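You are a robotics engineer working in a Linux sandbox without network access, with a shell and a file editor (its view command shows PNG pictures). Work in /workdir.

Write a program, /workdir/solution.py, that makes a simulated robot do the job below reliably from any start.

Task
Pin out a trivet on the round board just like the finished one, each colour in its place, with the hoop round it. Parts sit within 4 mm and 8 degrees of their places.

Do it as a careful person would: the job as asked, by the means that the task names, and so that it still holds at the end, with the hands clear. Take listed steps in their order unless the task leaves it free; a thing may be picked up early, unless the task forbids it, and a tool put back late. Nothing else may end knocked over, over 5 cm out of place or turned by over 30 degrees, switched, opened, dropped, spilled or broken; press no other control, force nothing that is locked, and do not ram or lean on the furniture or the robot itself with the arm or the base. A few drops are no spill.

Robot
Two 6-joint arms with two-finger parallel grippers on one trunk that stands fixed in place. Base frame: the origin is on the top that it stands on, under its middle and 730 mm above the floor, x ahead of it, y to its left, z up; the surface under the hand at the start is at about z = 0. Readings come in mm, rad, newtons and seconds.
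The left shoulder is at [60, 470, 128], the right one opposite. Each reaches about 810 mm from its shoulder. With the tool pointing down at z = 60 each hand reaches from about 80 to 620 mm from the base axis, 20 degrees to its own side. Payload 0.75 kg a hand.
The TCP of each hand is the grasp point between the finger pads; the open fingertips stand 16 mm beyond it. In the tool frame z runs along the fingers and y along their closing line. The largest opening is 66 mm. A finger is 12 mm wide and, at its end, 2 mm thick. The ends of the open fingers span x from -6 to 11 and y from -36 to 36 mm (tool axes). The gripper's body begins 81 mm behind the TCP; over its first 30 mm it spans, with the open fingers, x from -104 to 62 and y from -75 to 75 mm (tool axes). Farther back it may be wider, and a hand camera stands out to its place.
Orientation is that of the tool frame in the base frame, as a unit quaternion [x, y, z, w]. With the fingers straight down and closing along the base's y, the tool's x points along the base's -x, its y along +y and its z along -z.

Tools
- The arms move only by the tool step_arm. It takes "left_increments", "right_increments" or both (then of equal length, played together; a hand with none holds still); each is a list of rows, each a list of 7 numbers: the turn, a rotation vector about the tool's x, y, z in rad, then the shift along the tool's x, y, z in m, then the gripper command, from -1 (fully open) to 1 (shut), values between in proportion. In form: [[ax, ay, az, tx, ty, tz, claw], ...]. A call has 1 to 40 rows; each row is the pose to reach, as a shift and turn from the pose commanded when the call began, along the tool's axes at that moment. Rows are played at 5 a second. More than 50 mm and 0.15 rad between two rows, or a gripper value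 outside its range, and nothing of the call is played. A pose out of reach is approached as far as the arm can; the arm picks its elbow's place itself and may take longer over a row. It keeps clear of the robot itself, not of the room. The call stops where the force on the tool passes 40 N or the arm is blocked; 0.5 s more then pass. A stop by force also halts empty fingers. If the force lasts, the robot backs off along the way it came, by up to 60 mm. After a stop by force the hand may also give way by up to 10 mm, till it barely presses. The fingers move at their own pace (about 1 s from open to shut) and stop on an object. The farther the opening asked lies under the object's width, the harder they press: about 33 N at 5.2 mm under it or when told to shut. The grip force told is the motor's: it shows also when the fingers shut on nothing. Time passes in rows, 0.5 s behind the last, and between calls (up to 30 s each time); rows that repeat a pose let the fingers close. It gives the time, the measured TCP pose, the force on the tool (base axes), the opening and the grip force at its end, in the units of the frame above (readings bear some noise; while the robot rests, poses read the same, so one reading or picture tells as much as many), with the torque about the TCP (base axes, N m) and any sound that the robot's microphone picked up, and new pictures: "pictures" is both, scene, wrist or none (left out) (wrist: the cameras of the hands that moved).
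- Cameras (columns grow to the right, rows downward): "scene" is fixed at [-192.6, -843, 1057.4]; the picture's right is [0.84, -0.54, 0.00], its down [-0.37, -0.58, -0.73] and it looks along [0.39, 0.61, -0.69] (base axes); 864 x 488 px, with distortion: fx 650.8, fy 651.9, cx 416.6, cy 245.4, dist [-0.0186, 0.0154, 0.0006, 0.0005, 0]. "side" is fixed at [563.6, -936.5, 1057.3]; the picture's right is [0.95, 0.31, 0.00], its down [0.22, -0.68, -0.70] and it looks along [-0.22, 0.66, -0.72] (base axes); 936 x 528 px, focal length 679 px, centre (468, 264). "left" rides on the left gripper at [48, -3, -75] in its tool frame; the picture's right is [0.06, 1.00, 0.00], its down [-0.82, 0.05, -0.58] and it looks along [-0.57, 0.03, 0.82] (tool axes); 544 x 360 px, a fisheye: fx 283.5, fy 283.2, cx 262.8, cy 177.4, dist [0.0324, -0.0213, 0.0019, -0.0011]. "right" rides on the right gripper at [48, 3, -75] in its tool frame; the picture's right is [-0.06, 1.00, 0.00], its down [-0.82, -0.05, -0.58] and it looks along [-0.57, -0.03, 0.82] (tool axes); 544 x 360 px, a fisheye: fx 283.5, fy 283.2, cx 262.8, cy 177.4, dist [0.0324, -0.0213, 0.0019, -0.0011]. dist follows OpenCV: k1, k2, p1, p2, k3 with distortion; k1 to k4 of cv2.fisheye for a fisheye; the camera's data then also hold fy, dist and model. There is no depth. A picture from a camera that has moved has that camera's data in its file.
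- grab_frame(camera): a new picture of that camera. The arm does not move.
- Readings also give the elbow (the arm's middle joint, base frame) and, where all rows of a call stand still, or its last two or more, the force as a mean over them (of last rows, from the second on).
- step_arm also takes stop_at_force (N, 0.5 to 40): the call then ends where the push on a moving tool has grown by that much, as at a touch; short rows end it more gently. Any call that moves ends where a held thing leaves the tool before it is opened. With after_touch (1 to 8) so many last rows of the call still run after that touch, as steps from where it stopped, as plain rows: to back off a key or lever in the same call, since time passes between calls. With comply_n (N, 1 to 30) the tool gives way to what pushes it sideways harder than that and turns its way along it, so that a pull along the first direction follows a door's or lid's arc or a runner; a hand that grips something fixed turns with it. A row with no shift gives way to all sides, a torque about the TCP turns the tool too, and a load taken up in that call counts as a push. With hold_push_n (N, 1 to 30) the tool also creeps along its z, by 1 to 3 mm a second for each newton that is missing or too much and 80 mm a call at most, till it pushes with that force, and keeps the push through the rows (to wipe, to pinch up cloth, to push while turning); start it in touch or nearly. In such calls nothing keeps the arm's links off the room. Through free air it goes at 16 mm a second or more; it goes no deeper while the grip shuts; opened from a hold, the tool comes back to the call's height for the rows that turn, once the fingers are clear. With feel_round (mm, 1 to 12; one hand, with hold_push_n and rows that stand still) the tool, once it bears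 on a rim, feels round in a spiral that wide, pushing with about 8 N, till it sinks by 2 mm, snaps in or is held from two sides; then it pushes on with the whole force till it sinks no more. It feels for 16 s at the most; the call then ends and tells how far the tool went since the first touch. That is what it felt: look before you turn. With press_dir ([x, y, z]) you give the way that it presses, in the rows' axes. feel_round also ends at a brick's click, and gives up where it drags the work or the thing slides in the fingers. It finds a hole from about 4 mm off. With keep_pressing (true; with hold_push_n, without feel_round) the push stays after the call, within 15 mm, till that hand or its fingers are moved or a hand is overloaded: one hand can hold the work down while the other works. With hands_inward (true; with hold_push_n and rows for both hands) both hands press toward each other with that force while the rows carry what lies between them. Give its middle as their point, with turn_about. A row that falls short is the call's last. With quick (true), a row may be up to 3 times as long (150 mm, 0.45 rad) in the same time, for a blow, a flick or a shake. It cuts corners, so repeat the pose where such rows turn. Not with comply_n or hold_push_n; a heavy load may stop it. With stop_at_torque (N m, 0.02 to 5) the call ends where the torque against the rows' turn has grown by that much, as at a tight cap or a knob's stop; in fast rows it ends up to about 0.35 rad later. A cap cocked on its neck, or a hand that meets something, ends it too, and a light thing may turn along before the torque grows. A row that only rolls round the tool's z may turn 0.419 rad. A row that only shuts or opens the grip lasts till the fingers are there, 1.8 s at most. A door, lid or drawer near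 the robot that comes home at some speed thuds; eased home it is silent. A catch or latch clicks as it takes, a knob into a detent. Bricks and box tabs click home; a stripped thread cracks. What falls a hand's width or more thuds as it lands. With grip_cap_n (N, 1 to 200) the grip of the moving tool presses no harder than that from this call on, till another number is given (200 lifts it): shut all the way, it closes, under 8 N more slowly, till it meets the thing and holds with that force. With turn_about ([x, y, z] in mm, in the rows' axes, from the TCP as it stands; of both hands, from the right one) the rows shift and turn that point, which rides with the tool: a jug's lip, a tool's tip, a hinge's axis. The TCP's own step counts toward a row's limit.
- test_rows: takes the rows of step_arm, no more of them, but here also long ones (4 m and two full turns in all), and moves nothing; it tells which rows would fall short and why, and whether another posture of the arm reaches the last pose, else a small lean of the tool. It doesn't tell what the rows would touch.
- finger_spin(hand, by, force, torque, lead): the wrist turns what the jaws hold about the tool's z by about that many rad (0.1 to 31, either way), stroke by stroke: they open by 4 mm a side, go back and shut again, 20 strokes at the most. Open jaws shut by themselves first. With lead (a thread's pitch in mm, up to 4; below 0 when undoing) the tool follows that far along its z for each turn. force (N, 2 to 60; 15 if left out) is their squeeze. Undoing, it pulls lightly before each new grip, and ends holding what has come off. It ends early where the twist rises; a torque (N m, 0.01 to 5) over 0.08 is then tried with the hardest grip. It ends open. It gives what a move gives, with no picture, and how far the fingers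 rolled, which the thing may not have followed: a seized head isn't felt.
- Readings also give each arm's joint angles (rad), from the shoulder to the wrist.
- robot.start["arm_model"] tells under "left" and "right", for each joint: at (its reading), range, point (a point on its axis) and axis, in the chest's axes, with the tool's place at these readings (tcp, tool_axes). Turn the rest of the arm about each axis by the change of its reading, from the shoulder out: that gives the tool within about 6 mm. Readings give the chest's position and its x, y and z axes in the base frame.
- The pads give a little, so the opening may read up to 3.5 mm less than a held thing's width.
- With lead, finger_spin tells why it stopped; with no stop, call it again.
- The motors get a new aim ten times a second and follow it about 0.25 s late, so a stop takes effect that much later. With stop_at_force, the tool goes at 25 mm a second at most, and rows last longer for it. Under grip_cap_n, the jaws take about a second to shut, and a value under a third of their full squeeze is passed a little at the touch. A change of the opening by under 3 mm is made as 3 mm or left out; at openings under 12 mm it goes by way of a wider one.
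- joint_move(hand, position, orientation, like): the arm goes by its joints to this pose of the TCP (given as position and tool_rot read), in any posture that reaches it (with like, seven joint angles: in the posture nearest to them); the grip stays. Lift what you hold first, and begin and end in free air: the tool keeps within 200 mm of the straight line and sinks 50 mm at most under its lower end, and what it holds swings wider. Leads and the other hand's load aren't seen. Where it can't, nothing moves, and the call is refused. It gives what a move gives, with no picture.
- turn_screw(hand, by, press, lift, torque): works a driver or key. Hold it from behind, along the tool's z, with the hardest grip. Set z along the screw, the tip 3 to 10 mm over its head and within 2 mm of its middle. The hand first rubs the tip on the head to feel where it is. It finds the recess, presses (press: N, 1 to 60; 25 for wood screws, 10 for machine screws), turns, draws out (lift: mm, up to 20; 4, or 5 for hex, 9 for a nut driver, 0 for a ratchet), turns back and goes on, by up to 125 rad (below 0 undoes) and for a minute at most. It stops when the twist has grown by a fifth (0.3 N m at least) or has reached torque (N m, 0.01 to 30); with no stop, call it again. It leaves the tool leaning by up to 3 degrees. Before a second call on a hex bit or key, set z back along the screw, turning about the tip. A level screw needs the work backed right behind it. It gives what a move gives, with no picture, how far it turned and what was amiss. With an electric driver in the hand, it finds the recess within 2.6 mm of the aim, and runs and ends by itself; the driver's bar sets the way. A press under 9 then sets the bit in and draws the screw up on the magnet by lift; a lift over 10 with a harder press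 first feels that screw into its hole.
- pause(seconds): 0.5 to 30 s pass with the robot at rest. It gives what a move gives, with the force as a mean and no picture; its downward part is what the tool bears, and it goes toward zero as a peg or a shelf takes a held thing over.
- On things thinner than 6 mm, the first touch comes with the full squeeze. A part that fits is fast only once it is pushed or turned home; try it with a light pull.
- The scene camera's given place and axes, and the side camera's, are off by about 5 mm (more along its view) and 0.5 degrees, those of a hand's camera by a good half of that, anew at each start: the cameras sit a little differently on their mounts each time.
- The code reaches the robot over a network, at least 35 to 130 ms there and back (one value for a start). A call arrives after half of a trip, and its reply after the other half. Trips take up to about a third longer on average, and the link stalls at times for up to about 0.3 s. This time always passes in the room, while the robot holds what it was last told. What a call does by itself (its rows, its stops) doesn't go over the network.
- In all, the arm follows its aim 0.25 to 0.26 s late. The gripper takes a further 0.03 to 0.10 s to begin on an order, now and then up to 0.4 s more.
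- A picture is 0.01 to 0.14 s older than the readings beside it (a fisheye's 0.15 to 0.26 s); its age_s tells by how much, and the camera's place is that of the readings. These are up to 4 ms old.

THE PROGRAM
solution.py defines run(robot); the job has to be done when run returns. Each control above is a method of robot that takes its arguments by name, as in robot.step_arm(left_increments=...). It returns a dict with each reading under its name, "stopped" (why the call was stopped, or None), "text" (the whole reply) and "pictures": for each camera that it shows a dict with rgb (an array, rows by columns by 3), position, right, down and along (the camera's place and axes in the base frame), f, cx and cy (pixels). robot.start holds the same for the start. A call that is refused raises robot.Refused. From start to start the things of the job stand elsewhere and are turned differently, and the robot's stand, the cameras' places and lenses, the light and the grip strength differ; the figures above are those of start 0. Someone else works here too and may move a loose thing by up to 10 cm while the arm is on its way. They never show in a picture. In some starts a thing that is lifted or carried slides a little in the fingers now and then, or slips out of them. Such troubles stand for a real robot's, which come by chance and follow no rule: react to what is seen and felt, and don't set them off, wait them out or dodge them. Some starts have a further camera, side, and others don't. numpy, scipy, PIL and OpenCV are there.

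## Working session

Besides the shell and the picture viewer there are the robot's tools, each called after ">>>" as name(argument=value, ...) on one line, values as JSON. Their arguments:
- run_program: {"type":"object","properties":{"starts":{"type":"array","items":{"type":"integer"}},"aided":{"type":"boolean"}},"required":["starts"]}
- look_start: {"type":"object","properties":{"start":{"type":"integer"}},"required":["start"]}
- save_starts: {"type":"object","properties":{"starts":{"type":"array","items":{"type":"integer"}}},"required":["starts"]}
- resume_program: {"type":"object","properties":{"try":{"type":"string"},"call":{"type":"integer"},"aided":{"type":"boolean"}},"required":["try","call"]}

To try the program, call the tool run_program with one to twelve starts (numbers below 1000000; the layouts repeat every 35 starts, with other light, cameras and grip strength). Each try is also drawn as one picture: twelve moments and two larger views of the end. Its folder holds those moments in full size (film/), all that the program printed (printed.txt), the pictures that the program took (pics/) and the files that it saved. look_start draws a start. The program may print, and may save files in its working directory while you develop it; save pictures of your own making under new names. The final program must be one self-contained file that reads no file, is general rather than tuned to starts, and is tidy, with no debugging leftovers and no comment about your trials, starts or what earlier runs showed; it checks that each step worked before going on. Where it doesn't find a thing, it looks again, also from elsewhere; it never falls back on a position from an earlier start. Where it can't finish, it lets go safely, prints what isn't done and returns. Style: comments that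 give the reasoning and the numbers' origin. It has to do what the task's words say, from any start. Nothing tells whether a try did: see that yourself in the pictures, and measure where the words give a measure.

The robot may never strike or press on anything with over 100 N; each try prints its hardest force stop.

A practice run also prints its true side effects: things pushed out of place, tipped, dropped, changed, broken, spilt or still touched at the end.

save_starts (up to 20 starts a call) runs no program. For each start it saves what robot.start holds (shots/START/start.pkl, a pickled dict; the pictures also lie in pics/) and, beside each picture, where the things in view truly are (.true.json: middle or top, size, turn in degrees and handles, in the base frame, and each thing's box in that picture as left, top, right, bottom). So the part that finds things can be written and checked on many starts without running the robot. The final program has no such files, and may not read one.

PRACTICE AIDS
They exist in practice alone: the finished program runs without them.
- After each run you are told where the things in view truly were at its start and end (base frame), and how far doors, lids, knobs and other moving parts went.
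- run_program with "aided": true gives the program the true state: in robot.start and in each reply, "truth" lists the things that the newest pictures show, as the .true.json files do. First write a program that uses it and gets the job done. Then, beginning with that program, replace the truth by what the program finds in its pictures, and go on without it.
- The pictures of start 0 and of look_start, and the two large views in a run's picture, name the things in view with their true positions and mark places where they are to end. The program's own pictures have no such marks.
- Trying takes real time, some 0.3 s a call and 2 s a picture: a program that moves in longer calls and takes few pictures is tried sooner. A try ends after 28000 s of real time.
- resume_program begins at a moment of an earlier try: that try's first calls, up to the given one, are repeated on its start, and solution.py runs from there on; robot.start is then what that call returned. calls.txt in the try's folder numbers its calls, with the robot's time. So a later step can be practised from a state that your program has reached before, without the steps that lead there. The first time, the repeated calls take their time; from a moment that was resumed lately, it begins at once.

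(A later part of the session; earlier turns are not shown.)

```bash
cd /workdir; cat src/p2_arm.py
```

```text
# ---------------------------------------------------------------- arms

JOINTS = [0, 1, 3, 4, 5, 6]     # the third of the seven readings belongs to no joint
# Measured by moving each joint to and fro: how far it trails its aim through friction, and how far it sags.
# The shoulder's figures hold with the hand 300 mm out, and grow in step with that lever.
FRICTION = np.array([2.2, 9.6, 4.2, 2.0, 3.5, 2.5]) * 1e-3
SAG = np.array([0, 12, 7, 0, 0, 0]) * 1e-3
EASY_POSTURE = np.array([0, 0.1, 1.45, 0, 1.6, 0])     # elbow bent and hand down: searches for a posture begin here
FULL_OPENING = 66.0
TIP = 16.0                      # the fingertips stand this far beyond the TCP
# Outline of one finger as the hand camera sees it: tool x, distance outward from the pad, tool z.
# It runs from the tip along the outer edge, round the knuckle and back along the inner edge.
FINGER_OUTLINE = np.array([[8.2, 0, 16], [8.2, 2.2, 16], [17.2, 22.7, -30], [28, 26, -45], [26.5, 32, -45],
                           [22.5, 36.5, -45], [3, 46.5, -45], [-15, 74, -56], [-100, 200, -56], [-100, 8, -58],
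                           [-20.8, 5.3, -36.5], [-1.6, 0, 16]])


class Arm:
    """One arm. Poses given to it and told by it are true ones: joint readings plus the calibrated offsets."""

    def __init__(self, robot, side):
        self.robot, self.side = robot, side
        start = robot.start
        model = start["arm_model"][side]
        chest, axes = np.array(start["chest position"], float), np.array(start["chest axes"], float)
        self.at = np.array(model["at"])[JOINTS]
        self.limits = np.array(model["range"])[JOINTS]
        self.points = np.array(model["point"])[JOINTS] @ axes + chest
        self.axes = unit(np.array(model["axis"])[JOINTS] @ axes)
        self.tcp = np.array(model["tcp"]) @ axes + chest
        self.tool = nearest_rotation((np.array(model["tool_axes"]) @ axes).T)
        self.shoulder = self.points[1]
        self.hand_length = norm(self.tcp - self.points[4])
        self.reach = norm(self.points[2] - self.shoulder) + norm(self.points[4] - self.points[2])
        self.offsets, self.shift = np.zeros(6), np.zeros(3)     # of the joints and of the arm's foot
        self.sights, self.calibration = [], np.zeros(15)
        self.read(start)
        self.aim = self.q.copy()            # the joints of the pose last commanded, in terms of readings
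        self.aim_known = False
        self.learnt = np.zeros((2, 6))      # what this arm's moves have shown to be amiss in its slack
        self.opening = FULL_OPENING         # asked of the fingers in every row; 0 shuts them on what is between them
        self.load, self.parked = None, False    # the load is a Part in tool axes
        reply = start if side in start["pictures"] else robot.grab_frame(camera=side)
        camera, (p, R) = View(reply["pictures"][side]), self.pose()
        self.mount = self.given_mount = (R.T @ (camera.p - p), R.T @ camera.R)
        # The fingers are a neutral black, so their tint is the light's and the camera's; the gains take it out.
        self.gains = np.ones(3, np.float32)
        fingers = camera.rgb[cv2.erode(self.view(reply).hidden, np.ones((15, 15), np.uint8)) > 0]
        tint = fingers[fingers.sum(1) <= max(250, np.median(fingers.sum(1)))].mean(0)
        self.gains = tint[1] / tint

    # Kinematics.

    def frames(self, q):
        """The TCP, the tool's axes, and each joint's point and axis at the joint angles q."""
        R, t, points, axes = np.eye(3), self.shift, [], []
        for point, axis, angle in zip(self.points, self.axes, q - self.at):
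            points.append(R @ point + t)
            axes.append(R @ axis)
            turn = rot(axis * angle)
            R, t = R @ turn, R @ (point - turn @ point) + t
        return R @ self.tcp + t, R @ self.tool, np.array(points), np.array(axes)

    def forward(self, q):
        return self.frames(q)[:2]

    def inverse(self, p, R, q):
        """Joint angles for the pose by Newton's method from q; None where it does not converge."""
        for _ in range(40):
            p1, R1, points, axes = self.frames(q)
            error = np.r_[p - p1, rotvec(R @ R1.T)]
            if norm(error[:3]) < 0.005 and norm(error[3:]) < 3e-5:
                return q
            step = np.linalg.lstsq(np.vstack([np.cross(axes, p1 - points).T, axes.T]), error, rcond=None)[0]
            q = q + step * min(1, 0.4 / np.abs(step).max())
        return None

    def wrist(self, p, R):
        """The way from the shoulder to the wrist in this pose."""
        return p - R[:, 2] * self.hand_length - self.shoulder - self.shift

    def posture(self, p, R):
        """Joint angles (elbow up) that hold the pose with room to spare for corrections, or None."""
        wrist = self.wrist(p, R)
        if norm(wrist) > self.reach - 7:
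            return None
        q = EASY_POSTURE.copy()
        q[0] = wrap(bearing(wrist) - bearing(self.frames(q)[2][4] - self.shoulder)) * self.axes[0, 2]
        roll = self.forward(q)[1].T @ R
        turn = np.arctan2(roll[1, 0] - roll[0, 1], roll[0, 0] + roll[1, 1])
        q[5] = wrap(q[5] + turn * (self.axes[5] @ self.tool[:, 2]))
        q = self.inverse(p, R, q)
        return q if q is not None and self.allows(q, 0.06) else None

    def allows(self, q, spare):
        """Whether the joints are in range; a nearly straight wrist (fifth joint) would spin its two roll joints."""
        read, (low, high) = q - self.offsets, self.limits.T
        return (read > low + spare).all() and (read < high - spare).all() and read[4] > 0.19 + spare

    def pose(self):
        return self.forward(self.joints())

    def camera_pose(self, p, R):
        return p + R @ self.mount[0], R @ self.mount[1]

    # Readings and pictures.

    def read(self, reply):
        side = self.side
        coarse = np.array(reply[side + "_joint angles"], float)[JOINTS]
        # The TCP's reading is much finer than those of the joints, which come in steps of 0.1 degree.
        q = self.inverse(reply[side + "_position"] + self.shift, from_quaternion(reply[side + "_tool_rot"]), coarse)
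        self.q = q if q is not None and np.abs(q - coarse).max() < 0.02 else coarse
        self.width, self.borne = float(reply[side + "_width"]), float(reply[side + "_contact_force"][2])

    def view(self, reply):
        """The hand camera's picture, placed by the calibrated arm, with the fingers marked as hidden."""
        view = View(reply["pictures"][self.side])
        view.rgb = view.rgb * self.gains
        view.q, view.tool = self.q.copy(), self.pose()
        view.p, view.R = self.camera_pose(*view.tool)
        outline = np.linspace(FINGER_OUTLINE, np.roll(FINGER_OUTLINE, -1, 0), 24, axis=1).reshape(-1, 3)
        for side in (-1, 1):
            finger = (outline + [0, self.width / 2, 0]) * [1, side, 1]
            polygon = view.pixels((finger - self.mount[0]) @ self.mount[1]).round().astype(np.int32)
            cv2.fillPoly(view.hidden, [polygon], 1)
            cv2.polylines(view.hidden, [polygon], True, 1, 7)
        return view

    def look(self):
        reply = self.robot.grab_frame(camera=self.side)
        return self.view(reply)

    # Motion.

    def play(self, aims, look=False, **options):
        """Commands these joint aims, one row each, and keeps track of where the command then stands."""
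        aims = list(aims) + [aims[-1]] * (2 if look else 0)     # the picture is 0.26 s old: stand still for it
        reply, claw = None, float(1 - 2 * self.opening / FULL_OPENING)
        while aims:
            batch, aims = aims[:40], aims[40:]
            p0, R0 = self.forward(self.aim)
            rows = [[*map(float, rotvec(R0.T @ R)), *map(float, R0.T @ (p - p0) / 1000), claw]
                    for p, R in map(self.forward, batch)]
            if look and not aims:
                options["pictures"] = "wrist"
            try:
                reply = self.robot.step_arm(**{self.side + "_increments": rows}, **options)
            except self.robot.Refused as refusal:
                raise Trouble(f"the {self.side} arm refused a move: {refusal}")
            self.read(reply)
            self.aim = batch[-1].copy()
            # Friction and sag account for 0.04 rad; after a stop or a short row the command is about where the arm is.
            fell_short = any("out of reach" in key for key in reply) or np.abs(self.aim - self.q).max() > 0.09
            if reply["stopped"] or fell_short:
                self.aim, self.aim_known = self.q.copy(), False
                raise Trouble(f"the {self.side} arm was stopped: {reply['stopped'] or 'it fell short'}")
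        return self.view(reply) if look else None

    def fix_aim(self):
        """Rows count from the pose last commanded, which no reading tells; a move by the joints sets it outright."""
        p, R = self.forward(self.aim)
        try:
            reply = self.robot.joint_move(hand=self.side, position=(p - self.shift).tolist(), orientation=quaternion(R),
                                          like=np.insert(self.aim, 2, 0).tolist())
        except self.robot.Refused as refusal:
            raise Trouble(f"the {self.side} arm refused a move: {refusal}")
        self.read(reply)
        self.aim_known, self.learnt = True, np.zeros((2, 6))

    def bend_elbow(self):
        """Rows may bend a nearly straight elbow the wrong way, into its stop; a short move by the joints does not."""
        p, R = self.pose()
        wrist = self.wrist(p, R)
        q = self.posture(p + 20 * UP - 45 * unit(level(wrist)), R)
        if norm(wrist) > self.reach - 5 and q is not None:
            self.aim = q - self.offsets
            self.fix_aim()

    def slack(self, q):
        """How far each joint's aim has to be off its reading q for it to slide backward (first row) or forward."""
        p, _, points, axes = self.frames(q)
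        lever = -np.cross(axes, (p + points[4]) / 2 - points)[:, 2]
        scale = np.where(np.arange(6) == 1, np.maximum(np.abs(lever) / 300, 0.5), 1)
        return (np.outer([-1, 1], FRICTION) - SAG * np.sign(lever)) * scale + self.learnt

    def learn(self, direction, gain):
        """A joint that has been driven one way rests at that end of its slack, give or take 0.003 rad."""
        error = np.clip(self.aim - self.q - self.slack(self.q), -0.008, 0.008)
        # The other end moves along by half, as a wrong sag shifts both.
        change = gain * (error * (np.outer([-1, 1], direction) > 0)).sum(0)
        self.learnt = np.clip(self.learnt + change * (0.75 + 0.25 * np.outer([-1, 1], direction)), -0.015, 0.015)

    @staticmethod
    def shares(length, turn):
        """Parts of the way done after each row: 28 mm or 0.11 rad a row at most, easing in and out."""
        count = int(1.35 * max(length / 28, turn / 0.11)) + 2
        pace = np.minimum(1, np.sin(np.pi * (np.arange(count) + 0.5) / count) * 1.6)
        return np.cumsum(pace) / pace.sum()

    def line(self, q, p1, R1):
        """Joint angles along the straight way from the posture q to a pose; None if it leaves the arm's reach."""
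        p0, R0 = self.forward(q)
        turn, path = rotvec(R0.T @ R1), []
        for share in self.shares(norm(p1 - p0), norm(turn)):
            q = self.inverse(p0 + (p1 - p0) * share, R0 @ rot(turn * share), q)
            if q is None:
                return None
            path.append(q)
        return path

    def swing(self, q0, q1):
        """Joint angles along the way on which all joints turn evenly; it never leaves their ranges."""
        poses = [self.forward(q) for q in np.linspace(q0, q1, 7)]
        length = max(norm(b[0] - a[0]) for a, b in zip(poses, poses[1:])) * 6
        turn = max(norm(rotvec(a[1].T @ b[1])) for a, b in zip(poses, poses[1:])) * 6
        return [q0 + (q1 - q0) * share for share in self.shares(length, turn)]

    def joints(self):
        return self.q + self.offsets

    def follow(self, path, look=False):
        """Plays a path of true joint angles; each joint is led by its friction, the way it is going."""
        if path is None:
            raise Trouble(f"the {self.side} arm cannot reach its goal")
        q, (low, high) = self.q, self.slack(self.q)
        aims, direction = [], np.clip((2 * (self.aim - q) - low - high) / np.maximum(high - low, 0.001), -1, 1)
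        for true in path:
            direction = np.clip(direction + (true - self.offsets - q) / 0.002, -1, 1)
            q = true - self.offsets
            low, high = self.slack(q)
            aims.append(q + (low + high + direction * (high - low)) / 2)
        view = self.play(aims, look)
        self.learn(np.trunc(direction), 0.25)
        return view

    def go(self, p, R, look=False):
        return self.follow(self.line(self.joints(), p, R), look)

    def levers(self, q, point):
        """Where a point of the tool (tool axes) is, and how each of the first three joints moves it."""
        p, R, points, axes = self.frames(q)
        return p + R @ point, np.cross(axes[:3], p + R @ point - points[:3])

    def shifted(self, q, point, way):
        """The posture q with a point of the tool moved this way by the first three joints alone."""
        goal = self.levers(q, point)[0] + way
        for _ in range(3):
            at, levers = self.levers(q, point)
            q = q + np.r_[np.linalg.solve(levers.T, goal - at), 0, 0, 0]
        return q

    def nudge(self, point, goal):
        """A short move of a point of the tool by the first three joints: those of the wrist stick and jump."""
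        at, levers = self.levers(self.joints(), point)
        step = self.shifted(self.joints(), point, goal - at) - self.joints()
        # A joint that has under 0.3 mm to add is left alone, as is its slack.
        direction = np.sign(step) * np.r_[np.abs(step[:3]) * norm(levers) > 0.3, 0, 0, 0]
        # The slack is taken up first; a joint that already pushes the right way keeps that push.
        low, high = self.slack(self.q)
        taut = self.q + np.where(direction > 0, high, low)
        first = self.aim + direction * np.maximum(0, direction * (taut - self.aim))
        count = int(np.clip(norm(goal - at) / 1.1, 1, 6))    # about 5 mm a second gives the steadiest way
        self.play([first + step * np.abs(direction) * k / count for k in range(count + 1)])
        self.learn(direction, 0.5)

    def place_of(self, point):
        p, R = self.pose()
        return p + R @ point

    def settle(self, point, goal, across, height, tries, press=False):
        """Nudges until the point is that close to the goal. Unless it may press, it stops just over what it meets."""
        for _ in range(tries):
            # In free air the joints' friction reads as an upward force of 7 N at most.
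            if self.borne > 10 and not press:
                goal = np.r_[goal[:2], self.place_of(point)[2] + height + 0.2]
            error = goal - self.place_of(point)
            if norm(error[:2]) < across and abs(error[2]) < height:
                return
            self.nudge(point, goal)

    def grip(self, opening, look=False):
        """Moves the fingers alone. They need 1 s for their whole way, and up to 0.5 s to begin."""
        self.opening = min(opening, FULL_OPENING)
        return self.play([self.aim] * (4 + int(abs(self.opening - self.width) / FULL_OPENING * 5)), look)
```

>>> run_program(starts=[2000,3011,3014,3017,3020,3023,3026,3029,3032,3035,3038,3041])

```text
start 2000: the program ran to its end; ended at 827 s after 333 calls; force stops 0; side effects: none; picture: runs/025_start2000/film.png
truly, at the start (base frame, mm): striped rosette middle [398.0, 344.0, 25.0], turned 90.0 degrees; cream rosette middle [222.0, 344.0, 25.0], turned 90.0 degrees; red rosette middle [222.0, 256.0, 25.0], turned 90.0 degrees; black rosette middle [310.0, 388.0, 25.0], turned 90.0 degrees; cream rosette middle [398.0, 256.0, 25.0], turned 90.0 degrees; red rosette middle [310.0, 300.0, 25.0], turned 90.0 degrees; black rosette middle [311.0, 212.0, 25.0], turned 84.0 degrees; green bead middle [343.0, -446.0, 8.0], turned 51.0 degrees; cream bead middle [421.0, -14.0, 8.0], turned -18.0 degrees; green bead middle [181.0, -49.0, 8.0], turned 30.0 degrees; cream bead middle [137.0, -31.0, 8.0], turned -2.0 degrees; green bead middle [60.0, -185.0, 8.0], turned -71.0 degrees; cream bead middle [286.0, -313.0, 8.0], turned -15.0 degrees; striped border hoop middle [406.0, -171.0, 8.0], turned 93.0 degrees; finished trivet middle [580.0, 75.0, 114.0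], turned -83.0 degrees
truly, at the end (base frame, mm): striped rosette middle [281.0, 40.0, 21.0], turned 44.0 degrees; cream rosette middle [280.0, -17.0, 21.0], turned 84.0 degrees; red rosette middle [230.0, 69.0, 21.0], turned 75.0 degrees; black rosette middle [231.0, 12.0, 21.0], turned 40.0 degrees; cream rosette middle [281.0, 97.0, 21.0], turned 74.0 degrees; red rosette middle [330.0, 11.0, 21.0], turned 45.0 degrees; black rosette middle [330.0, 68.0, 21.0], turned 74.0 degrees; green bead middle [318.0, -25.0, 26.0], turned 162.0 degrees; cream bead middle [355.0, 40.0, 26.0], turned 4.0 degrees; green bead middle [318.0, 105.0, 26.0], turned 74.0 degrees; cream bead middle [242.0, 105.0, 26.0], turned -9.0 degrees; green bead middle [205.0, 40.0, 26.0], turned -87.0 degrees; cream bead middle [242.0, -25.0, 26.0], turned 13.0 degrees; striped border hoop middle [279.0, 40.0, 26.0], turned 156.0 degrees; black lantern band middle [165.0, -715.0, 15.0], turned -90.0 degrees; narrow openwork band middle [340.0, -720.0, 15.0], turned -90.0 degrees
The trivet is pinned out, with the hoop round it.

start 3011: the program ran to its end; ended at 931 s after 353 calls; force stops 0; side effects: none; picture: runs/025_start3011/film.png
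truly, at the start (base frame, mm): striped rosette middle [398.0, 344.0, 25.0], turned 90.0 degrees; cream rosette middle [222.0, 344.0, 25.0], turned 90.0 degrees; red rosette middle [222.0, 256.0, 25.0], turned 90.0 degrees; black rosette middle [310.0, 388.0, 25.0], turned 90.0 degrees; cream rosette middle [398.0, 256.0, 25.0], turned 90.0 degrees; red rosette middle [310.0, 300.0, 25.0], turned 90.0 degrees; black rosette middle [310.0, 212.0, 25.0], turned 90.0 degrees; green bead middle [403.0, -1.0, 8.0], turned -21.0 degrees; cream bead middle [92.0, -291.0, 8.0], turned -75.0 degrees; green bead middle [63.0, 96.0, 8.0], turned 24.0 degrees; cream bead middle [89.0, -144.0, 8.0], turned 151.0 degrees; green bead middle [58.0, -339.0, 8.0], turned 76.0 degrees; cream bead middle [170.0, -69.0, 8.0], turned 31.0 degrees; striped border hoop middle [399.0, -262.0, 8.0], turned 15.0 degrees; narrow openwork band middle [340.0, -720.0, 15.0], turned -90.0 degrees; black lantern band middle [165.0, -715.0, 15.0], turned -90.0 degrees
truly, at the end (base frame, mm): striped rosette middle [280.0, 40.0, 21.0], turned 50.0 degrees; cream rosette middle [280.0, -17.0, 21.0], turned 79.0 degrees; red rosette middle [230.0, 68.0, 21.0], turned 66.0 degrees; black rosette middle [231.0, 12.0, 21.0], turned 41.0 degrees; cream rosette middle [280.0, 97.0, 21.0], turned 69.0 degrees; red rosette middle [330.0, 11.0, 21.0], turned 48.0 degrees; black rosette middle [330.0, 68.0, 21.0], turned 79.0 degrees; green bead middle [318.0, 105.0, 26.0], turned -89.0 degrees; cream bead middle [242.0, -25.0, 26.0], turned -92.0 degrees; green bead middle [205.0, 41.0, 26.0], turned -69.0 degrees; cream bead middle [242.0, 105.0, 26.0], turned 130.0 degrees; green bead middle [318.0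, -25.0, 26.0], turned 113.0 degrees; cream bead middle [355.0, 40.0, 26.0], turned 49.0 degrees; striped border hoop middle [281.0, 39.0, 26.0], turned 85.0 degrees; black lantern band middle [165.0, -715.0, 15.0], turned -90.0 degrees; narrow openwork band middle [340.0, -720.0, 15.0], turned -90.0 degrees
The trivet is pinned out, with the hoop round it.

start 3014: the program ran to its end; ended at 897 s after 345 calls; force stops 0; side effects: none; picture: runs/025_start3014/film.png
truly, at the start (base frame, mm): striped rosette middle [398.0, 344.0, 25.0], turned 90.0 degrees; cream rosette middle [222.0, 344.0, 25.0], turned 90.0 degrees; red rosette middle [222.0, 256.0, 25.0], turned 90.0 degrees; black rosette middle [310.0, 388.0, 25.0], turned 90.0 degrees; cream rosette middle [398.0, 256.0, 25.0], turned 90.0 degrees; red rosette middle [310.0, 300.0, 25.0], turned 90.0 degrees; black rosette middle [310.0, 212.0, 25.0], turned 90.0 degrees; green bead middle [141.0, 51.0, 8.0], turned -16.0 degrees; cream bead middle [129.0, -19.0, 8.0], turned 47.0 degrees; green bead middle [35.0, -173.0, 8.0], turned 170.0 degrees; cream bead middle [195.0, -135.0, 18.0], turned -95.0 degrees; green bead middle [247.0, -239.0, 8.0], turned -42.0 degrees; cream bead middle [124.0, -232.0, 8.0], turned 26.0 degrees; striped border hoop middle [382.0, -208.0, 8.0], turned 83.0 degrees; finished trivet middle [534.0, 47.0, 114.0], turned -78.0 degrees
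truly, at the end (base frame, mm): striped rosette middle [281.0, 40.0, 21.0], turned 49.0 degrees; cream rosette middle [280.0, -17.0, 21.0], turned 121.0 degrees; red rosette middle [231.0, 69.0, 21.0], turned 83.0 degrees; black rosette middle [230.0, 12.0, 21.0], turned 41.0 degrees; cream rosette middle [280.0, 97.0, 21.0], turned 63.0 degrees; red rosette middle [330.0, 11.0, 21.0], turned 51.0 degrees; black rosette middle [330.0, 68.0, 21.0], turned 83.0 degrees; green bead middle [317.0, 106.0, 26.0], turned 31.0 degrees; cream bead middle [356.0, 40.0, 26.0], turned 32.0 degrees; green bead middle [205.0, 40.0, 26.0], turned -172.0 degrees; cream bead middle [242.0, 105.0, 26.0], turned -88.0 degrees; green bead middle [318.0, -26.0, 26.0], turned -8.0 degrees; cream bead middle [242.0, -25.0, 26.0], turned 15.0 degrees; striped border hoop middle [281.0, 39.0, 26.0], turned 137.0 degrees; narrow openwork band middle [340.0, -720.0, 15.0], turned -90.0 degrees; black lantern band middle [165.0, -715.0, 15.0], turned -90.0 degrees
The trivet is pinned out, with the hoop round it.

start 3017: the program ran to its end; ended at 958 s after 373 calls; force stops 0; side effects: none; picture: runs/025_start3017/film.png
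truly, at the start (base frame, mm): striped rosette middle [398.0, 344.0, 25.0], turned 90.0 degrees; cream rosette middle [222.0, 344.0, 25.0], turned 90.0 degrees; red rosette middle [222.0, 256.0, 25.0], turned 90.0 degrees; black rosette middle [310.0, 388.0, 25.0], turned 90.0 degrees; cream rosette middle [398.0, 256.0, 25.0], turned 90.0 degrees; red rosette middle [310.0, 300.0, 25.0], turned 90.0 degrees; black rosette middle [310.0, 212.0, 25.0], turned 90.0 degrees; green bead middle [385.0, -397.0, 8.0], turned 101.0 degrees; cream bead middle [186.0, -57.0, 8.0], turned 173.0 degrees; green bead middle [91.0, 105.0, 8.0], turned -107.0 degrees; cream bead middle [261.0, -279.0, 8.0], turned -65.0 degrees; cream bead middle [138.0, -97.0, 8.0], turned -93.0 degrees; striped border hoop middle [427.0, -243.0, 8.0], turned 111.0 degrees; narrow openwork band middle [340.0, -720.0, 15.0], turned -90.0 degrees; black lantern band middle [165.0, -715.0, 15.0], turned -90.0 degrees
truly, at the end (base frame, mm): striped rosette middle [280.0, 40.0, 21.0], turned 57.0 degrees; cream rosette middle [280.0, -17.0, 21.0], turned 89.0 degrees; red rosette middle [230.0, 69.0, 21.0], turned 61.0 degrees; black rosette middle [231.0, 12.0, 21.0], turned 44.0 degrees; cream rosette middle [280.0, 97.0, 21.0], turned 44.0 degrees; red rosette middle [330.0, 12.0, 21.0], turned 42.0 degrees; black rosette middle [329.0, 68.0, 21.0], turned 79.0 degrees; green bead middle [318.0, -25.0, 26.0], turned 148.0 degrees; cream bead middle [355.0, 40.0, 26.0], turned -151.0 degrees; green bead middle [317.0, 105.0, 26.0], turned -74.0 degrees; cream bead middle [243.0, -26.0, 26.0], turned 51.0 degrees; green bead middle [204.0, 40.0, 26.0], turned -130.0 degrees; cream bead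 middle [242.0, 105.0, 26.0], turned -79.0 degrees; striped border hoop middle [281.0, 40.0, 26.0], turned 177.0 degrees; narrow openwork band middle [340.0, -720.0, 15.0], turned -90.0 degrees; black lantern band middle [165.0, -715.0, 15.0], turned -90.0 degrees
Trying again for the striped rosette: the left arm was stopped: stopped in row 20 (left hand): the held thing left the tool; the commanded pose is now the measured one.
The trivet is pinned out, with the hoop round it.

start 3020: the program ran to its end; ended at 1000 s after 376 calls; force stops 0; side effects: none; picture: runs/025_start3020/film.png
truly, at the start (base frame, mm): striped rosette middle [398.0, 344.0, 25.0], turned 90.0 degrees; cream rosette middle [222.0, 344.0, 25.0], turned 90.0 degrees; red rosette middle [222.0, 256.0, 25.0], turned 90.0 degrees; black rosette middle [310.0, 388.0, 25.0], turned 90.0 degrees; cream rosette middle [398.0, 256.0, 25.0], turned 90.0 degrees; red rosette middle [310.0, 300.0, 25.0], turned 90.0 degrees; black rosette middle [310.0, 212.0, 25.0], turned 90.0 degrees; green bead middle [42.0, -168.0, 8.0], turned -174.0 degrees; cream bead middle [112.0, -137.0, 8.0], turned 103.0 degrees; green bead middle [139.0, -362.0, 8.0], turned 60.0 degrees; cream bead middle [392.0, -362.0, 8.0], turned -62.0 degrees; green bead middle [194.0, -123.0, 18.0], turned 174.0 degrees; cream bead middle [128.0, -318.0, 8.0], turned -66.0 degrees; striped border hoop middle [339.0, -175.0, 8.0], turned 87.0 degrees; finished trivet middle [585.0, 33.0, 114.0], turned -80.0 degrees
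truly, at the end (base frame, mm): striped rosette middle [280.0, 40.0, 21.0], turned 49.0 degrees; cream rosette middle [279.0, -17.0, 21.0], turned 81.0 degrees; red rosette middle [230.0, 68.0, 21.0], turned 71.0 degrees; black rosette middle [231.0, 11.0, 21.0], turned 41.0 degrees; cream rosette middle [280.0, 97.0, 21.0], turned 66.0 degrees; red rosette middle [329.0, 11.0, 21.0], turned 50.0 degrees; black rosette middle [330.0, 68.0, 21.0], turned 77.0 degrees; green bead middle [205.0, 40.0, 26.0], turned -163.0 degrees; cream bead middle [356.0, 40.0, 26.0], turned 76.0 degrees; green bead middle [318.0, -25.0, 26.0], turned 43.0 degrees; cream bead middle [242.0, -25.0, 26.0], turned -46.0 degrees; green bead middle [318.0, 106.0, 26.0], turned -152.0 degrees; cream bead middle [242.0, 106.0, 26.0], turned -98.0 degrees; striped border hoop middle [280.0, 40.0, 26.0], turned 134.0 degrees; black lantern band middle [165.0, -715.0, 15.0], turned -90.0 degrees; narrow openwork band middle [340.0, -720.0, 15.0], turned -90.0 degrees
Trying again for the cream bead: the cream bead is no longer where it was.
The trivet is pinned out, with the hoop round it.

start 3023: the program ran to its end; ended at 856 s after 348 calls; force stops 0; side effects: none; picture: runs/025_start3023/film.png
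truly, at the start (base frame, mm): striped rosette middle [398.0, 344.0, 25.0], turned 90.0 degrees; cream rosette middle [222.0, 344.0, 25.0], turned 90.0 degrees; red rosette middle [222.0, 256.0, 25.0], turned 90.0 degrees; black rosette middle [310.0, 388.0, 25.0], turned 90.0 degrees; cream rosette middle [398.0, 256.0, 25.0], turned 90.0 degrees; red rosette middle [310.0, 300.0, 25.0], turned 90.0 degrees; black rosette middle [310.0, 212.0, 25.0], turned 90.0 degrees; green bead middle [398.0, -344.0, 8.0], turned 5.0 degrees; cream bead middle [204.0, -54.0, 8.0], turned 26.0 degrees; green bead middle [86.0, 108.0, 8.0], turned 35.0 degrees; cream bead middle [426.0, -35.0, 8.0], turned 118.0 degrees; green bead middle [57.0, -123.0, 8.0], turned 81.0 degrees; cream bead middle [166.0, -381.0, 8.0], turned -13.0 degrees; striped border hoop middle [341.0, -200.0, 8.0], turned 86.0 degrees; narrow openwork band middle [340.0, -720.0, 15.0], turned -90.0 degrees; black lantern band middle [165.0, -715.0, 15.0], turned -90.0 degrees
truly, at the end (base frame, mm): striped rosette middle [280.0, 41.0, 21.0], turned 47.0 degrees; cream rosette middle [279.0, -17.0, 21.0], turned 127.0 degrees; red rosette middle [231.0, 68.0, 21.0], turned 76.0 degrees; black rosette middle [231.0, 11.0, 21.0], turned 38.0 degrees; cream rosette middle [280.0, 97.0, 21.0], turned 70.0 degrees; red rosette middle [330.0, 12.0, 21.0], turned 52.0 degrees; black rosette middle [329.0, 69.0, 21.0], turned 77.0 degrees; green bead middle [318.0, -25.0, 26.0], turned 52.0 degrees; cream bead middle [242.0, 105.0, 26.0], turned 111.0 degrees; green bead middle [318.0, 105.0, 26.0], turned -27.0 degrees; cream bead middle [355.0, 39.0, 26.0], turned 170.0 degrees; green bead middle [205.0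, 40.0, 26.0], turned 101.0 degrees; cream bead middle [242.0, -25.0, 26.0], turned 76.0 degrees; striped border hoop middle [281.0, 39.0, 26.0], turned 133.0 degrees; black lantern band middle [165.0, -715.0, 15.0], turned -90.0 degrees; narrow openwork band middle [340.0, -720.0, 15.0], turned -90.0 degrees
The trivet is pinned out, with the hoop round it.

start 3026: the program ran to its end; ended at 939 s after 359 calls; force stops 0; side effects: none; picture: runs/025_start3026/film.png
truly, at the start (base frame, mm): striped rosette middle [398.0, 344.0, 25.0], turned 90.0 degrees; cream rosette middle [223.0, 343.0, 25.0], turned 89.0 degrees; red rosette middle [222.0, 256.0, 25.0], turned 90.0 degrees; black rosette middle [310.0, 388.0, 25.0], turned 90.0 degrees; cream rosette middle [398.0, 256.0, 25.0], turned 75.0 degrees; red rosette middle [310.0, 300.0, 25.0], turned 90.0 degrees; black rosette middle [310.0, 212.0, 25.0], turned 90.0 degrees; green bead middle [385.0, 102.0, 8.0], turned -113.0 degrees; cream bead middle [148.0, -124.0, 8.0], turned -60.0 degrees; green bead middle [103.0, -313.0, 8.0], turned 173.0 degrees; cream bead middle [324.0, -112.0, 8.0], turned -127.0 degrees; green bead middle [260.0, -125.0, 8.0], turned 129.0 degrees; cream bead middle [55.0, -132.0, 8.0], turned 71.0 degrees; striped border hoop middle [419.0, -355.0, 8.0], turned -151.0 degrees; narrow openwork band middle [340.0, -720.0, 15.0], turned -90.0 degrees; black lantern band middle [165.0, -715.0, 15.0], turned -90.0 degrees
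truly, at the end (base frame, mm): striped rosette middle [281.0, 40.0, 21.0], turned 47.0 degrees; cream rosette middle [280.0, -17.0, 21.0], turned 82.0 degrees; red rosette middle [230.0, 69.0, 21.0], turned 65.0 degrees; black rosette middle [230.0, 11.0, 21.0], turned 42.0 degrees; cream rosette middle [280.0, 97.0, 21.0], turned 62.0 degrees; red rosette middle [330.0, 12.0, 21.0], turned 50.0 degrees; black rosette middle [329.0, 69.0, 21.0], turned 82.0 degrees; green bead middle [318.0, 105.0, 26.0], turned 171.0 degrees; cream bead middle [242.0, 105.0, 26.0], turned -82.0 degrees; green bead middle [318.0, -25.0, 26.0], turned -174.0 degrees; cream bead middle [356.0, 39.0, 26.0], turned -130.0 degrees; green bead middle [205.0, 40.0, 26.0], turned 172.0 degrees; cream bead middle [242.0, -26.0, 26.0], turned 77.0 degrees; striped border hoop middle [280.0, 40.0, 26.0], turned -113.0 degrees; narrow openwork band middle [340.0, -720.0, 15.0], turned -90.0 degrees; black lantern band middle [165.0, -715.0, 15.0], turned -90.0 degrees
Trying again for the green bead: the green bead is no longer where it was.
The trivet is pinned out, with the hoop round it.

start 3029: the program ran to its end; ended at 971 s after 379 calls; force stops 0; side effects: none; picture: runs/025_start3029/film.png
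truly, at the start (base frame, mm): striped rosette middle [398.0, 344.0, 25.0], turned 90.0 degrees; cream rosette middle [222.0, 344.0, 25.0], turned 90.0 degrees; red rosette middle [222.0, 256.0, 25.0], turned 90.0 degrees; black rosette middle [310.0, 388.0, 25.0], turned 90.0 degrees; cream rosette middle [398.0, 256.0, 25.0], turned 90.0 degrees; red rosette middle [310.0, 300.0, 25.0], turned 90.0 degrees; black rosette middle [310.0, 212.0, 25.0], turned 90.0 degrees; green bead middle [105.0, -206.0, 8.0], turned -88.0 degrees; cream bead middle [132.0, -75.0, 8.0], turned 148.0 degrees; green bead middle [75.0, -40.0, 8.0], turned -164.0 degrees; cream bead middle [279.0, -314.0, 8.0], turned 74.0 degrees; green bead middle [197.0, -424.0, 8.0], turned 177.0 degrees; cream bead middle [346.0, -380.0, 8.0], turned 133.0 degrees; striped border hoop middle [331.0, -184.0, 8.0], turned -97.0 degrees; finished trivet middle [572.0, 45.0, 114.0], turned -74.0 degrees
truly, at the end (base frame, mm): striped rosette middle [280.0, 40.0, 21.0], turned 50.0 degrees; cream rosette middle [280.0, -17.0, 21.0], turned 116.0 degrees; red rosette middle [231.0, 69.0, 21.0], turned 79.0 degrees; black rosette middle [230.0, 11.0, 21.0], turned 33.0 degrees; cream rosette middle [280.0, 97.0, 21.0], turned 79.0 degrees; red rosette middle [329.0, 12.0, 21.0], turned 60.0 degrees; black rosette middle [329.0, 69.0, 21.0], turned 79.0 degrees; green bead middle [205.0, 40.0, 26.0], turned -91.0 degrees; cream bead middle [355.0, 41.0, 26.0], turned 167.0 degrees; green bead middle [317.0, 105.0, 26.0], turned -179.0 degrees; cream bead middle [243.0, 106.0, 26.0], turned 112.0 degrees; green bead middle [317.0, -25.0, 26.0], turned -69.0 degrees; cream bead middle [243.0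, -25.0, 26.0], turned -166.0 degrees; striped border hoop middle [279.0, 40.0, 26.0], turned -43.0 degrees; black lantern band middle [165.0, -715.0, 15.0], turned -90.0 degrees; narrow openwork band middle [340.0, -720.0, 15.0], turned -90.0 degrees
The trivet is pinned out, with the hoop round it.

start 3032: the program ran to its end; ended at 938 s after 337 calls; force stops 0; side effects: none; picture: runs/025_start3032/film.png
truly, at the start (base frame, mm): striped rosette middle [398.0, 344.0, 25.0], turned 90.0 degrees; cream rosette middle [222.0, 344.0, 25.0], turned 90.0 degrees; red rosette middle [222.0, 256.0, 25.0], turned 90.0 degrees; black rosette middle [310.0, 388.0, 25.0], turned 90.0 degrees; cream rosette middle [398.0, 256.0, 25.0], turned 90.0 degrees; red rosette middle [310.0, 300.0, 25.0], turned 90.0 degrees; black rosette middle [310.0, 212.0, 25.0], turned 90.0 degrees; green bead middle [295.0, -94.0, 8.0], turned 128.0 degrees; cream bead middle [358.0, -67.0, 8.0], turned -113.0 degrees; green bead middle [104.0, -279.0, 8.0], turned -3.0 degrees; cream bead middle [483.0, -149.0, 8.0], turned -176.0 degrees; green bead middle [57.0, -141.0, 8.0], turned 159.0 degrees; cream bead middle [100.0, -59.0, 8.0], turned -52.0 degrees; striped border hoop middle [409.0, -305.0, 8.0], turned -162.0 degrees; narrow openwork band middle [340.0, -720.0, 15.0], turned -90.0 degrees; black lantern band middle [165.0, -715.0, 15.0], turned -90.0 degrees
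truly, at the end (base frame, mm): striped rosette middle [280.0, 40.0, 21.0], turned 48.0 degrees; cream rosette middle [280.0, -17.0, 21.0], turned 80.0 degrees; red rosette middle [230.0, 69.0, 21.0], turned 71.0 degrees; black rosette middle [231.0, 12.0, 21.0], turned 42.0 degrees; cream rosette middle [280.0, 97.0, 21.0], turned 70.0 degrees; red rosette middle [330.0, 11.0, 21.0], turned 60.0 degrees; black rosette middle [330.0, 68.0, 21.0], turned 77.0 degrees; green bead middle [318.0, 105.0, 26.0], turned 132.0 degrees; cream bead middle [355.0, 40.0, 26.0], turned -102.0 degrees; green bead middle [317.0, -25.0, 26.0], turned -27.0 degrees; cream bead middle [242.0, -25.0, 26.0], turned -50.0 degrees; green bead middle [205.0, 40.0, 26.0], turned -144.0 degrees; cream bead middle [242.0, 105.0, 26.0], turned -46.0 degrees; striped border hoop middle [281.0, 40.0, 26.0], turned -80.0 degrees; narrow openwork band middle [340.0, -720.0, 15.0], turned -90.0 degrees; black lantern band middle [165.0, -715.0, 15.0], turned -90.0 degrees
Trying again for the cream bead: the cream bead is no longer where it was.
The trivet is pinned out, with the hoop round it.

start 3035: the program ran to its end; ended at 936 s after 360 calls; force stops 0; side effects: none; picture: runs/025_start3035/film.png
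truly, at the start (base frame, mm): striped rosette middle [348.0, 344.0, 25.0], turned 90.0 degrees; cream rosette middle [172.0, 344.0, 25.0], turned 90.0 degrees; red rosette middle [172.0, 256.0, 25.0], turned 90.0 degrees; black rosette middle [260.0, 388.0, 25.0], turned 90.0 degrees; cream rosette middle [348.0, 256.0, 25.0], turned 90.0 degrees; red rosette middle [260.0, 300.0, 25.0], turned 90.0 degrees; black rosette middle [260.0, 212.0, 25.0], turned 90.0 degrees; green bead middle [129.0, -46.0, 8.0], turned -44.0 degrees; cream bead middle [-35.0, -329.0, 8.0], turned -37.0 degrees; green bead middle [93.0, 46.0, 8.0], turned -58.0 degrees; cream bead middle [-19.0, -215.0, 8.0], turned 74.0 degrees; green bead middle [79.0, -37.0, 8.0], turned 109.0 degrees; cream bead middle [53.0, -205.0, 8.0], turned -125.0 degrees; striped border hoop middle [332.0, -306.0, 8.0], turned 36.0 degrees; narrow openwork band middle [290.0, -720.0, 15.0], turned -90.0 degrees; black lantern band middle [115.0, -715.0, 15.0], turned -90.0 degrees
truly, at the end (base frame, mm): striped rosette middle [229.0, 40.0, 21.0], turned 44.0 degrees; cream rosette middle [230.0, -17.0, 21.0], turned 84.0 degrees; red rosette middle [181.0, 69.0, 21.0], turned 84.0 degrees; black rosette middle [181.0, 11.0, 21.0], turned 36.0 degrees; cream rosette middle [231.0, 97.0, 21.0], turned 87.0 degrees; red rosette middle [280.0, 11.0, 21.0], turned 59.0 degrees; black rosette middle [279.0, 69.0, 21.0], turned 76.0 degrees; green bead middle [154.0, 40.0, 26.0], turned 11.0 degrees; cream bead middle [192.0, -26.0, 26.0], turned -89.0 degrees; green bead middle [268.0, 106.0, 26.0], turned 124.0 degrees; cream bead middle [192.0, 106.0, 26.0], turned 43.0 degrees; green bead middle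 [268.0, -25.0, 26.0], turned -95.0 degrees; cream bead middle [305.0, 40.0, 26.0], turned -151.0 degrees; striped border hoop middle [229.0, 39.0, 26.0], turned 74.0 degrees; narrow openwork band middle [290.0, -720.0, 15.0], turned -90.0 degrees; black lantern band middle [115.0, -715.0, 15.0], turned -90.0 degrees
The trivet is pinned out, with the hoop round it.

start 3038: the program ran to its end; ended at 836 s after 344 calls; force stops 0; side effects: none; picture: runs/025_start3038/film.png
truly, at the start (base frame, mm): striped rosette middle [398.0, 344.0, 25.0], turned 90.0 degrees; cream rosette middle [222.0, 344.0, 25.0], turned 90.0 degrees; red rosette middle [222.0, 256.0, 25.0], turned 90.0 degrees; black rosette middle [310.0, 388.0, 25.0], turned 90.0 degrees; cream rosette middle [398.0, 256.0, 25.0], turned 90.0 degrees; red rosette middle [310.0, 300.0, 25.0], turned 90.0 degrees; black rosette middle [310.0, 212.0, 25.0], turned 90.0 degrees; green bead middle [152.0, 73.0, 8.0], turned 171.0 degrees; cream bead middle [131.0, -37.0, 8.0], turned -109.0 degrees; green bead middle [342.0, -106.0, 8.0], turned 58.0 degrees; cream bead middle [298.0, -162.0, 8.0], turned -90.0 degrees; green bead middle [276.0, -251.0, 8.0], turned 115.0 degrees; cream bead middle [278.0, -89.0, 8.0], turned 117.0 degrees; striped border hoop middle [546.0, -161.0, 8.0], turned -164.0 degrees; narrow openwork band middle [340.0, -720.0, 15.0], turned -90.0 degrees; black lantern band middle [165.0, -715.0, 15.0], turned -90.0 degrees
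truly, at the end (base frame, mm): striped rosette middle [280.0, 40.0, 21.0], turned 43.0 degrees; cream rosette middle [280.0, -18.0, 21.0], turned 87.0 degrees; red rosette middle [231.0, 68.0, 21.0], turned 72.0 degrees; black rosette middle [230.0, 11.0, 21.0], turned 42.0 degrees; cream rosette middle [280.0, 97.0, 21.0], turned 88.0 degrees; red rosette middle [330.0, 11.0, 21.0], turned 41.0 degrees; black rosette middle [330.0, 69.0, 21.0], turned 81.0 degrees; green bead middle [318.0, 106.0, 26.0], turned 169.0 degrees; cream bead middle [243.0, 105.0, 26.0], turned -117.0 degrees; green bead middle [205.0, 40.0, 26.0], turned 74.0 degrees; cream bead middle [242.0, -25.0, 26.0], turned -70.0 degrees; green bead middle [318.0, -25.0, 26.0], turned 110.0 degrees; cream bead middle [355.0, 40.0, 26.0], turned 118.0 degrees; striped border hoop middle [280.0, 41.0, 26.0], turned -134.0 degrees; black lantern band middle [165.0, -715.0, 15.0], turned -90.0 degrees; narrow openwork band middle [340.0, -720.0, 15.0], turned -90.0 degrees
The trivet is pinned out, with the hoop round it.

start 3041: the program ran to its end; ended at 963 s after 373 calls; force stops 0; side effects: none; picture: runs/025_start3041/film.png
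truly, at the start (base frame, mm): striped rosette middle [348.0, 344.0, 25.0], turned 90.0 degrees; cream rosette middle [172.0, 344.0, 25.0], turned 90.0 degrees; red rosette middle [172.0, 256.0, 25.0], turned 90.0 degrees; black rosette middle [260.0, 388.0, 25.0], turned 90.0 degrees; cream rosette middle [348.0, 256.0, 25.0], turned 90.0 degrees; red rosette middle [260.0, 300.0, 25.0], turned 90.0 degrees; black rosette middle [260.0, 212.0, 25.0], turned 90.0 degrees; green bead middle [75.0, 140.0, 8.0], turned -94.0 degrees; cream bead middle [-14.0, -275.0, 8.0], turned 40.0 degrees; green bead middle [283.0, -165.0, 8.0], turned 105.0 degrees; cream bead middle [303.0, -50.0, 8.0], turned 17.0 degrees; green bead middle [108.0, -68.0, 8.0], turned -79.0 degrees; cream bead middle [1.0, -207.0, 8.0], turned 108.0 degrees; striped border hoop middle [436.0, -264.0, 8.0], turned -9.0 degrees; narrow openwork band middle [290.0, -720.0, 15.0], turned -90.0 degrees; finished trivet middle [493.0, 62.0, 114.0], turned -85.0 degrees
truly, at the end (base frame, mm): striped rosette middle [230.0, 40.0, 21.0], turned 45.0 degrees; cream rosette middle [230.0, -17.0, 21.0], turned 85.0 degrees; red rosette middle [181.0, 69.0, 21.0], turned 76.0 degrees; black rosette middle [181.0, 12.0, 21.0], turned 36.0 degrees; cream rosette middle [230.0, 97.0, 21.0], turned 81.0 degrees; red rosette middle [280.0, 11.0, 21.0], turned 58.0 degrees; black rosette middle [280.0, 68.0, 21.0], turned 75.0 degrees; green bead middle [268.0, 105.0, 26.0], turned -81.0 degrees; cream bead middle [193.0, 105.0, 26.0], turned -13.0 degrees; green bead middle [268.0, -25.0, 26.0], turned 115.0 degrees; cream bead middle [306.0, 40.0, 26.0], turned 172.0 degrees; green bead middle [155.0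, 40.0, 26.0], turned -95.0 degrees; cream bead middle [193.0, -26.0, 26.0], turned 56.0 degrees; striped border hoop middle [230.0, 40.0, 26.0], turned 22.0 degrees; narrow openwork band middle [290.0, -720.0, 15.0], turned -90.0 degrees; black lantern band middle [115.0, -715.0, 15.0], turned -90.0 degrees
Trying again for the cream bead: the cream bead is no longer where it was.
The trivet is pinned out, with the hoop round it.
```

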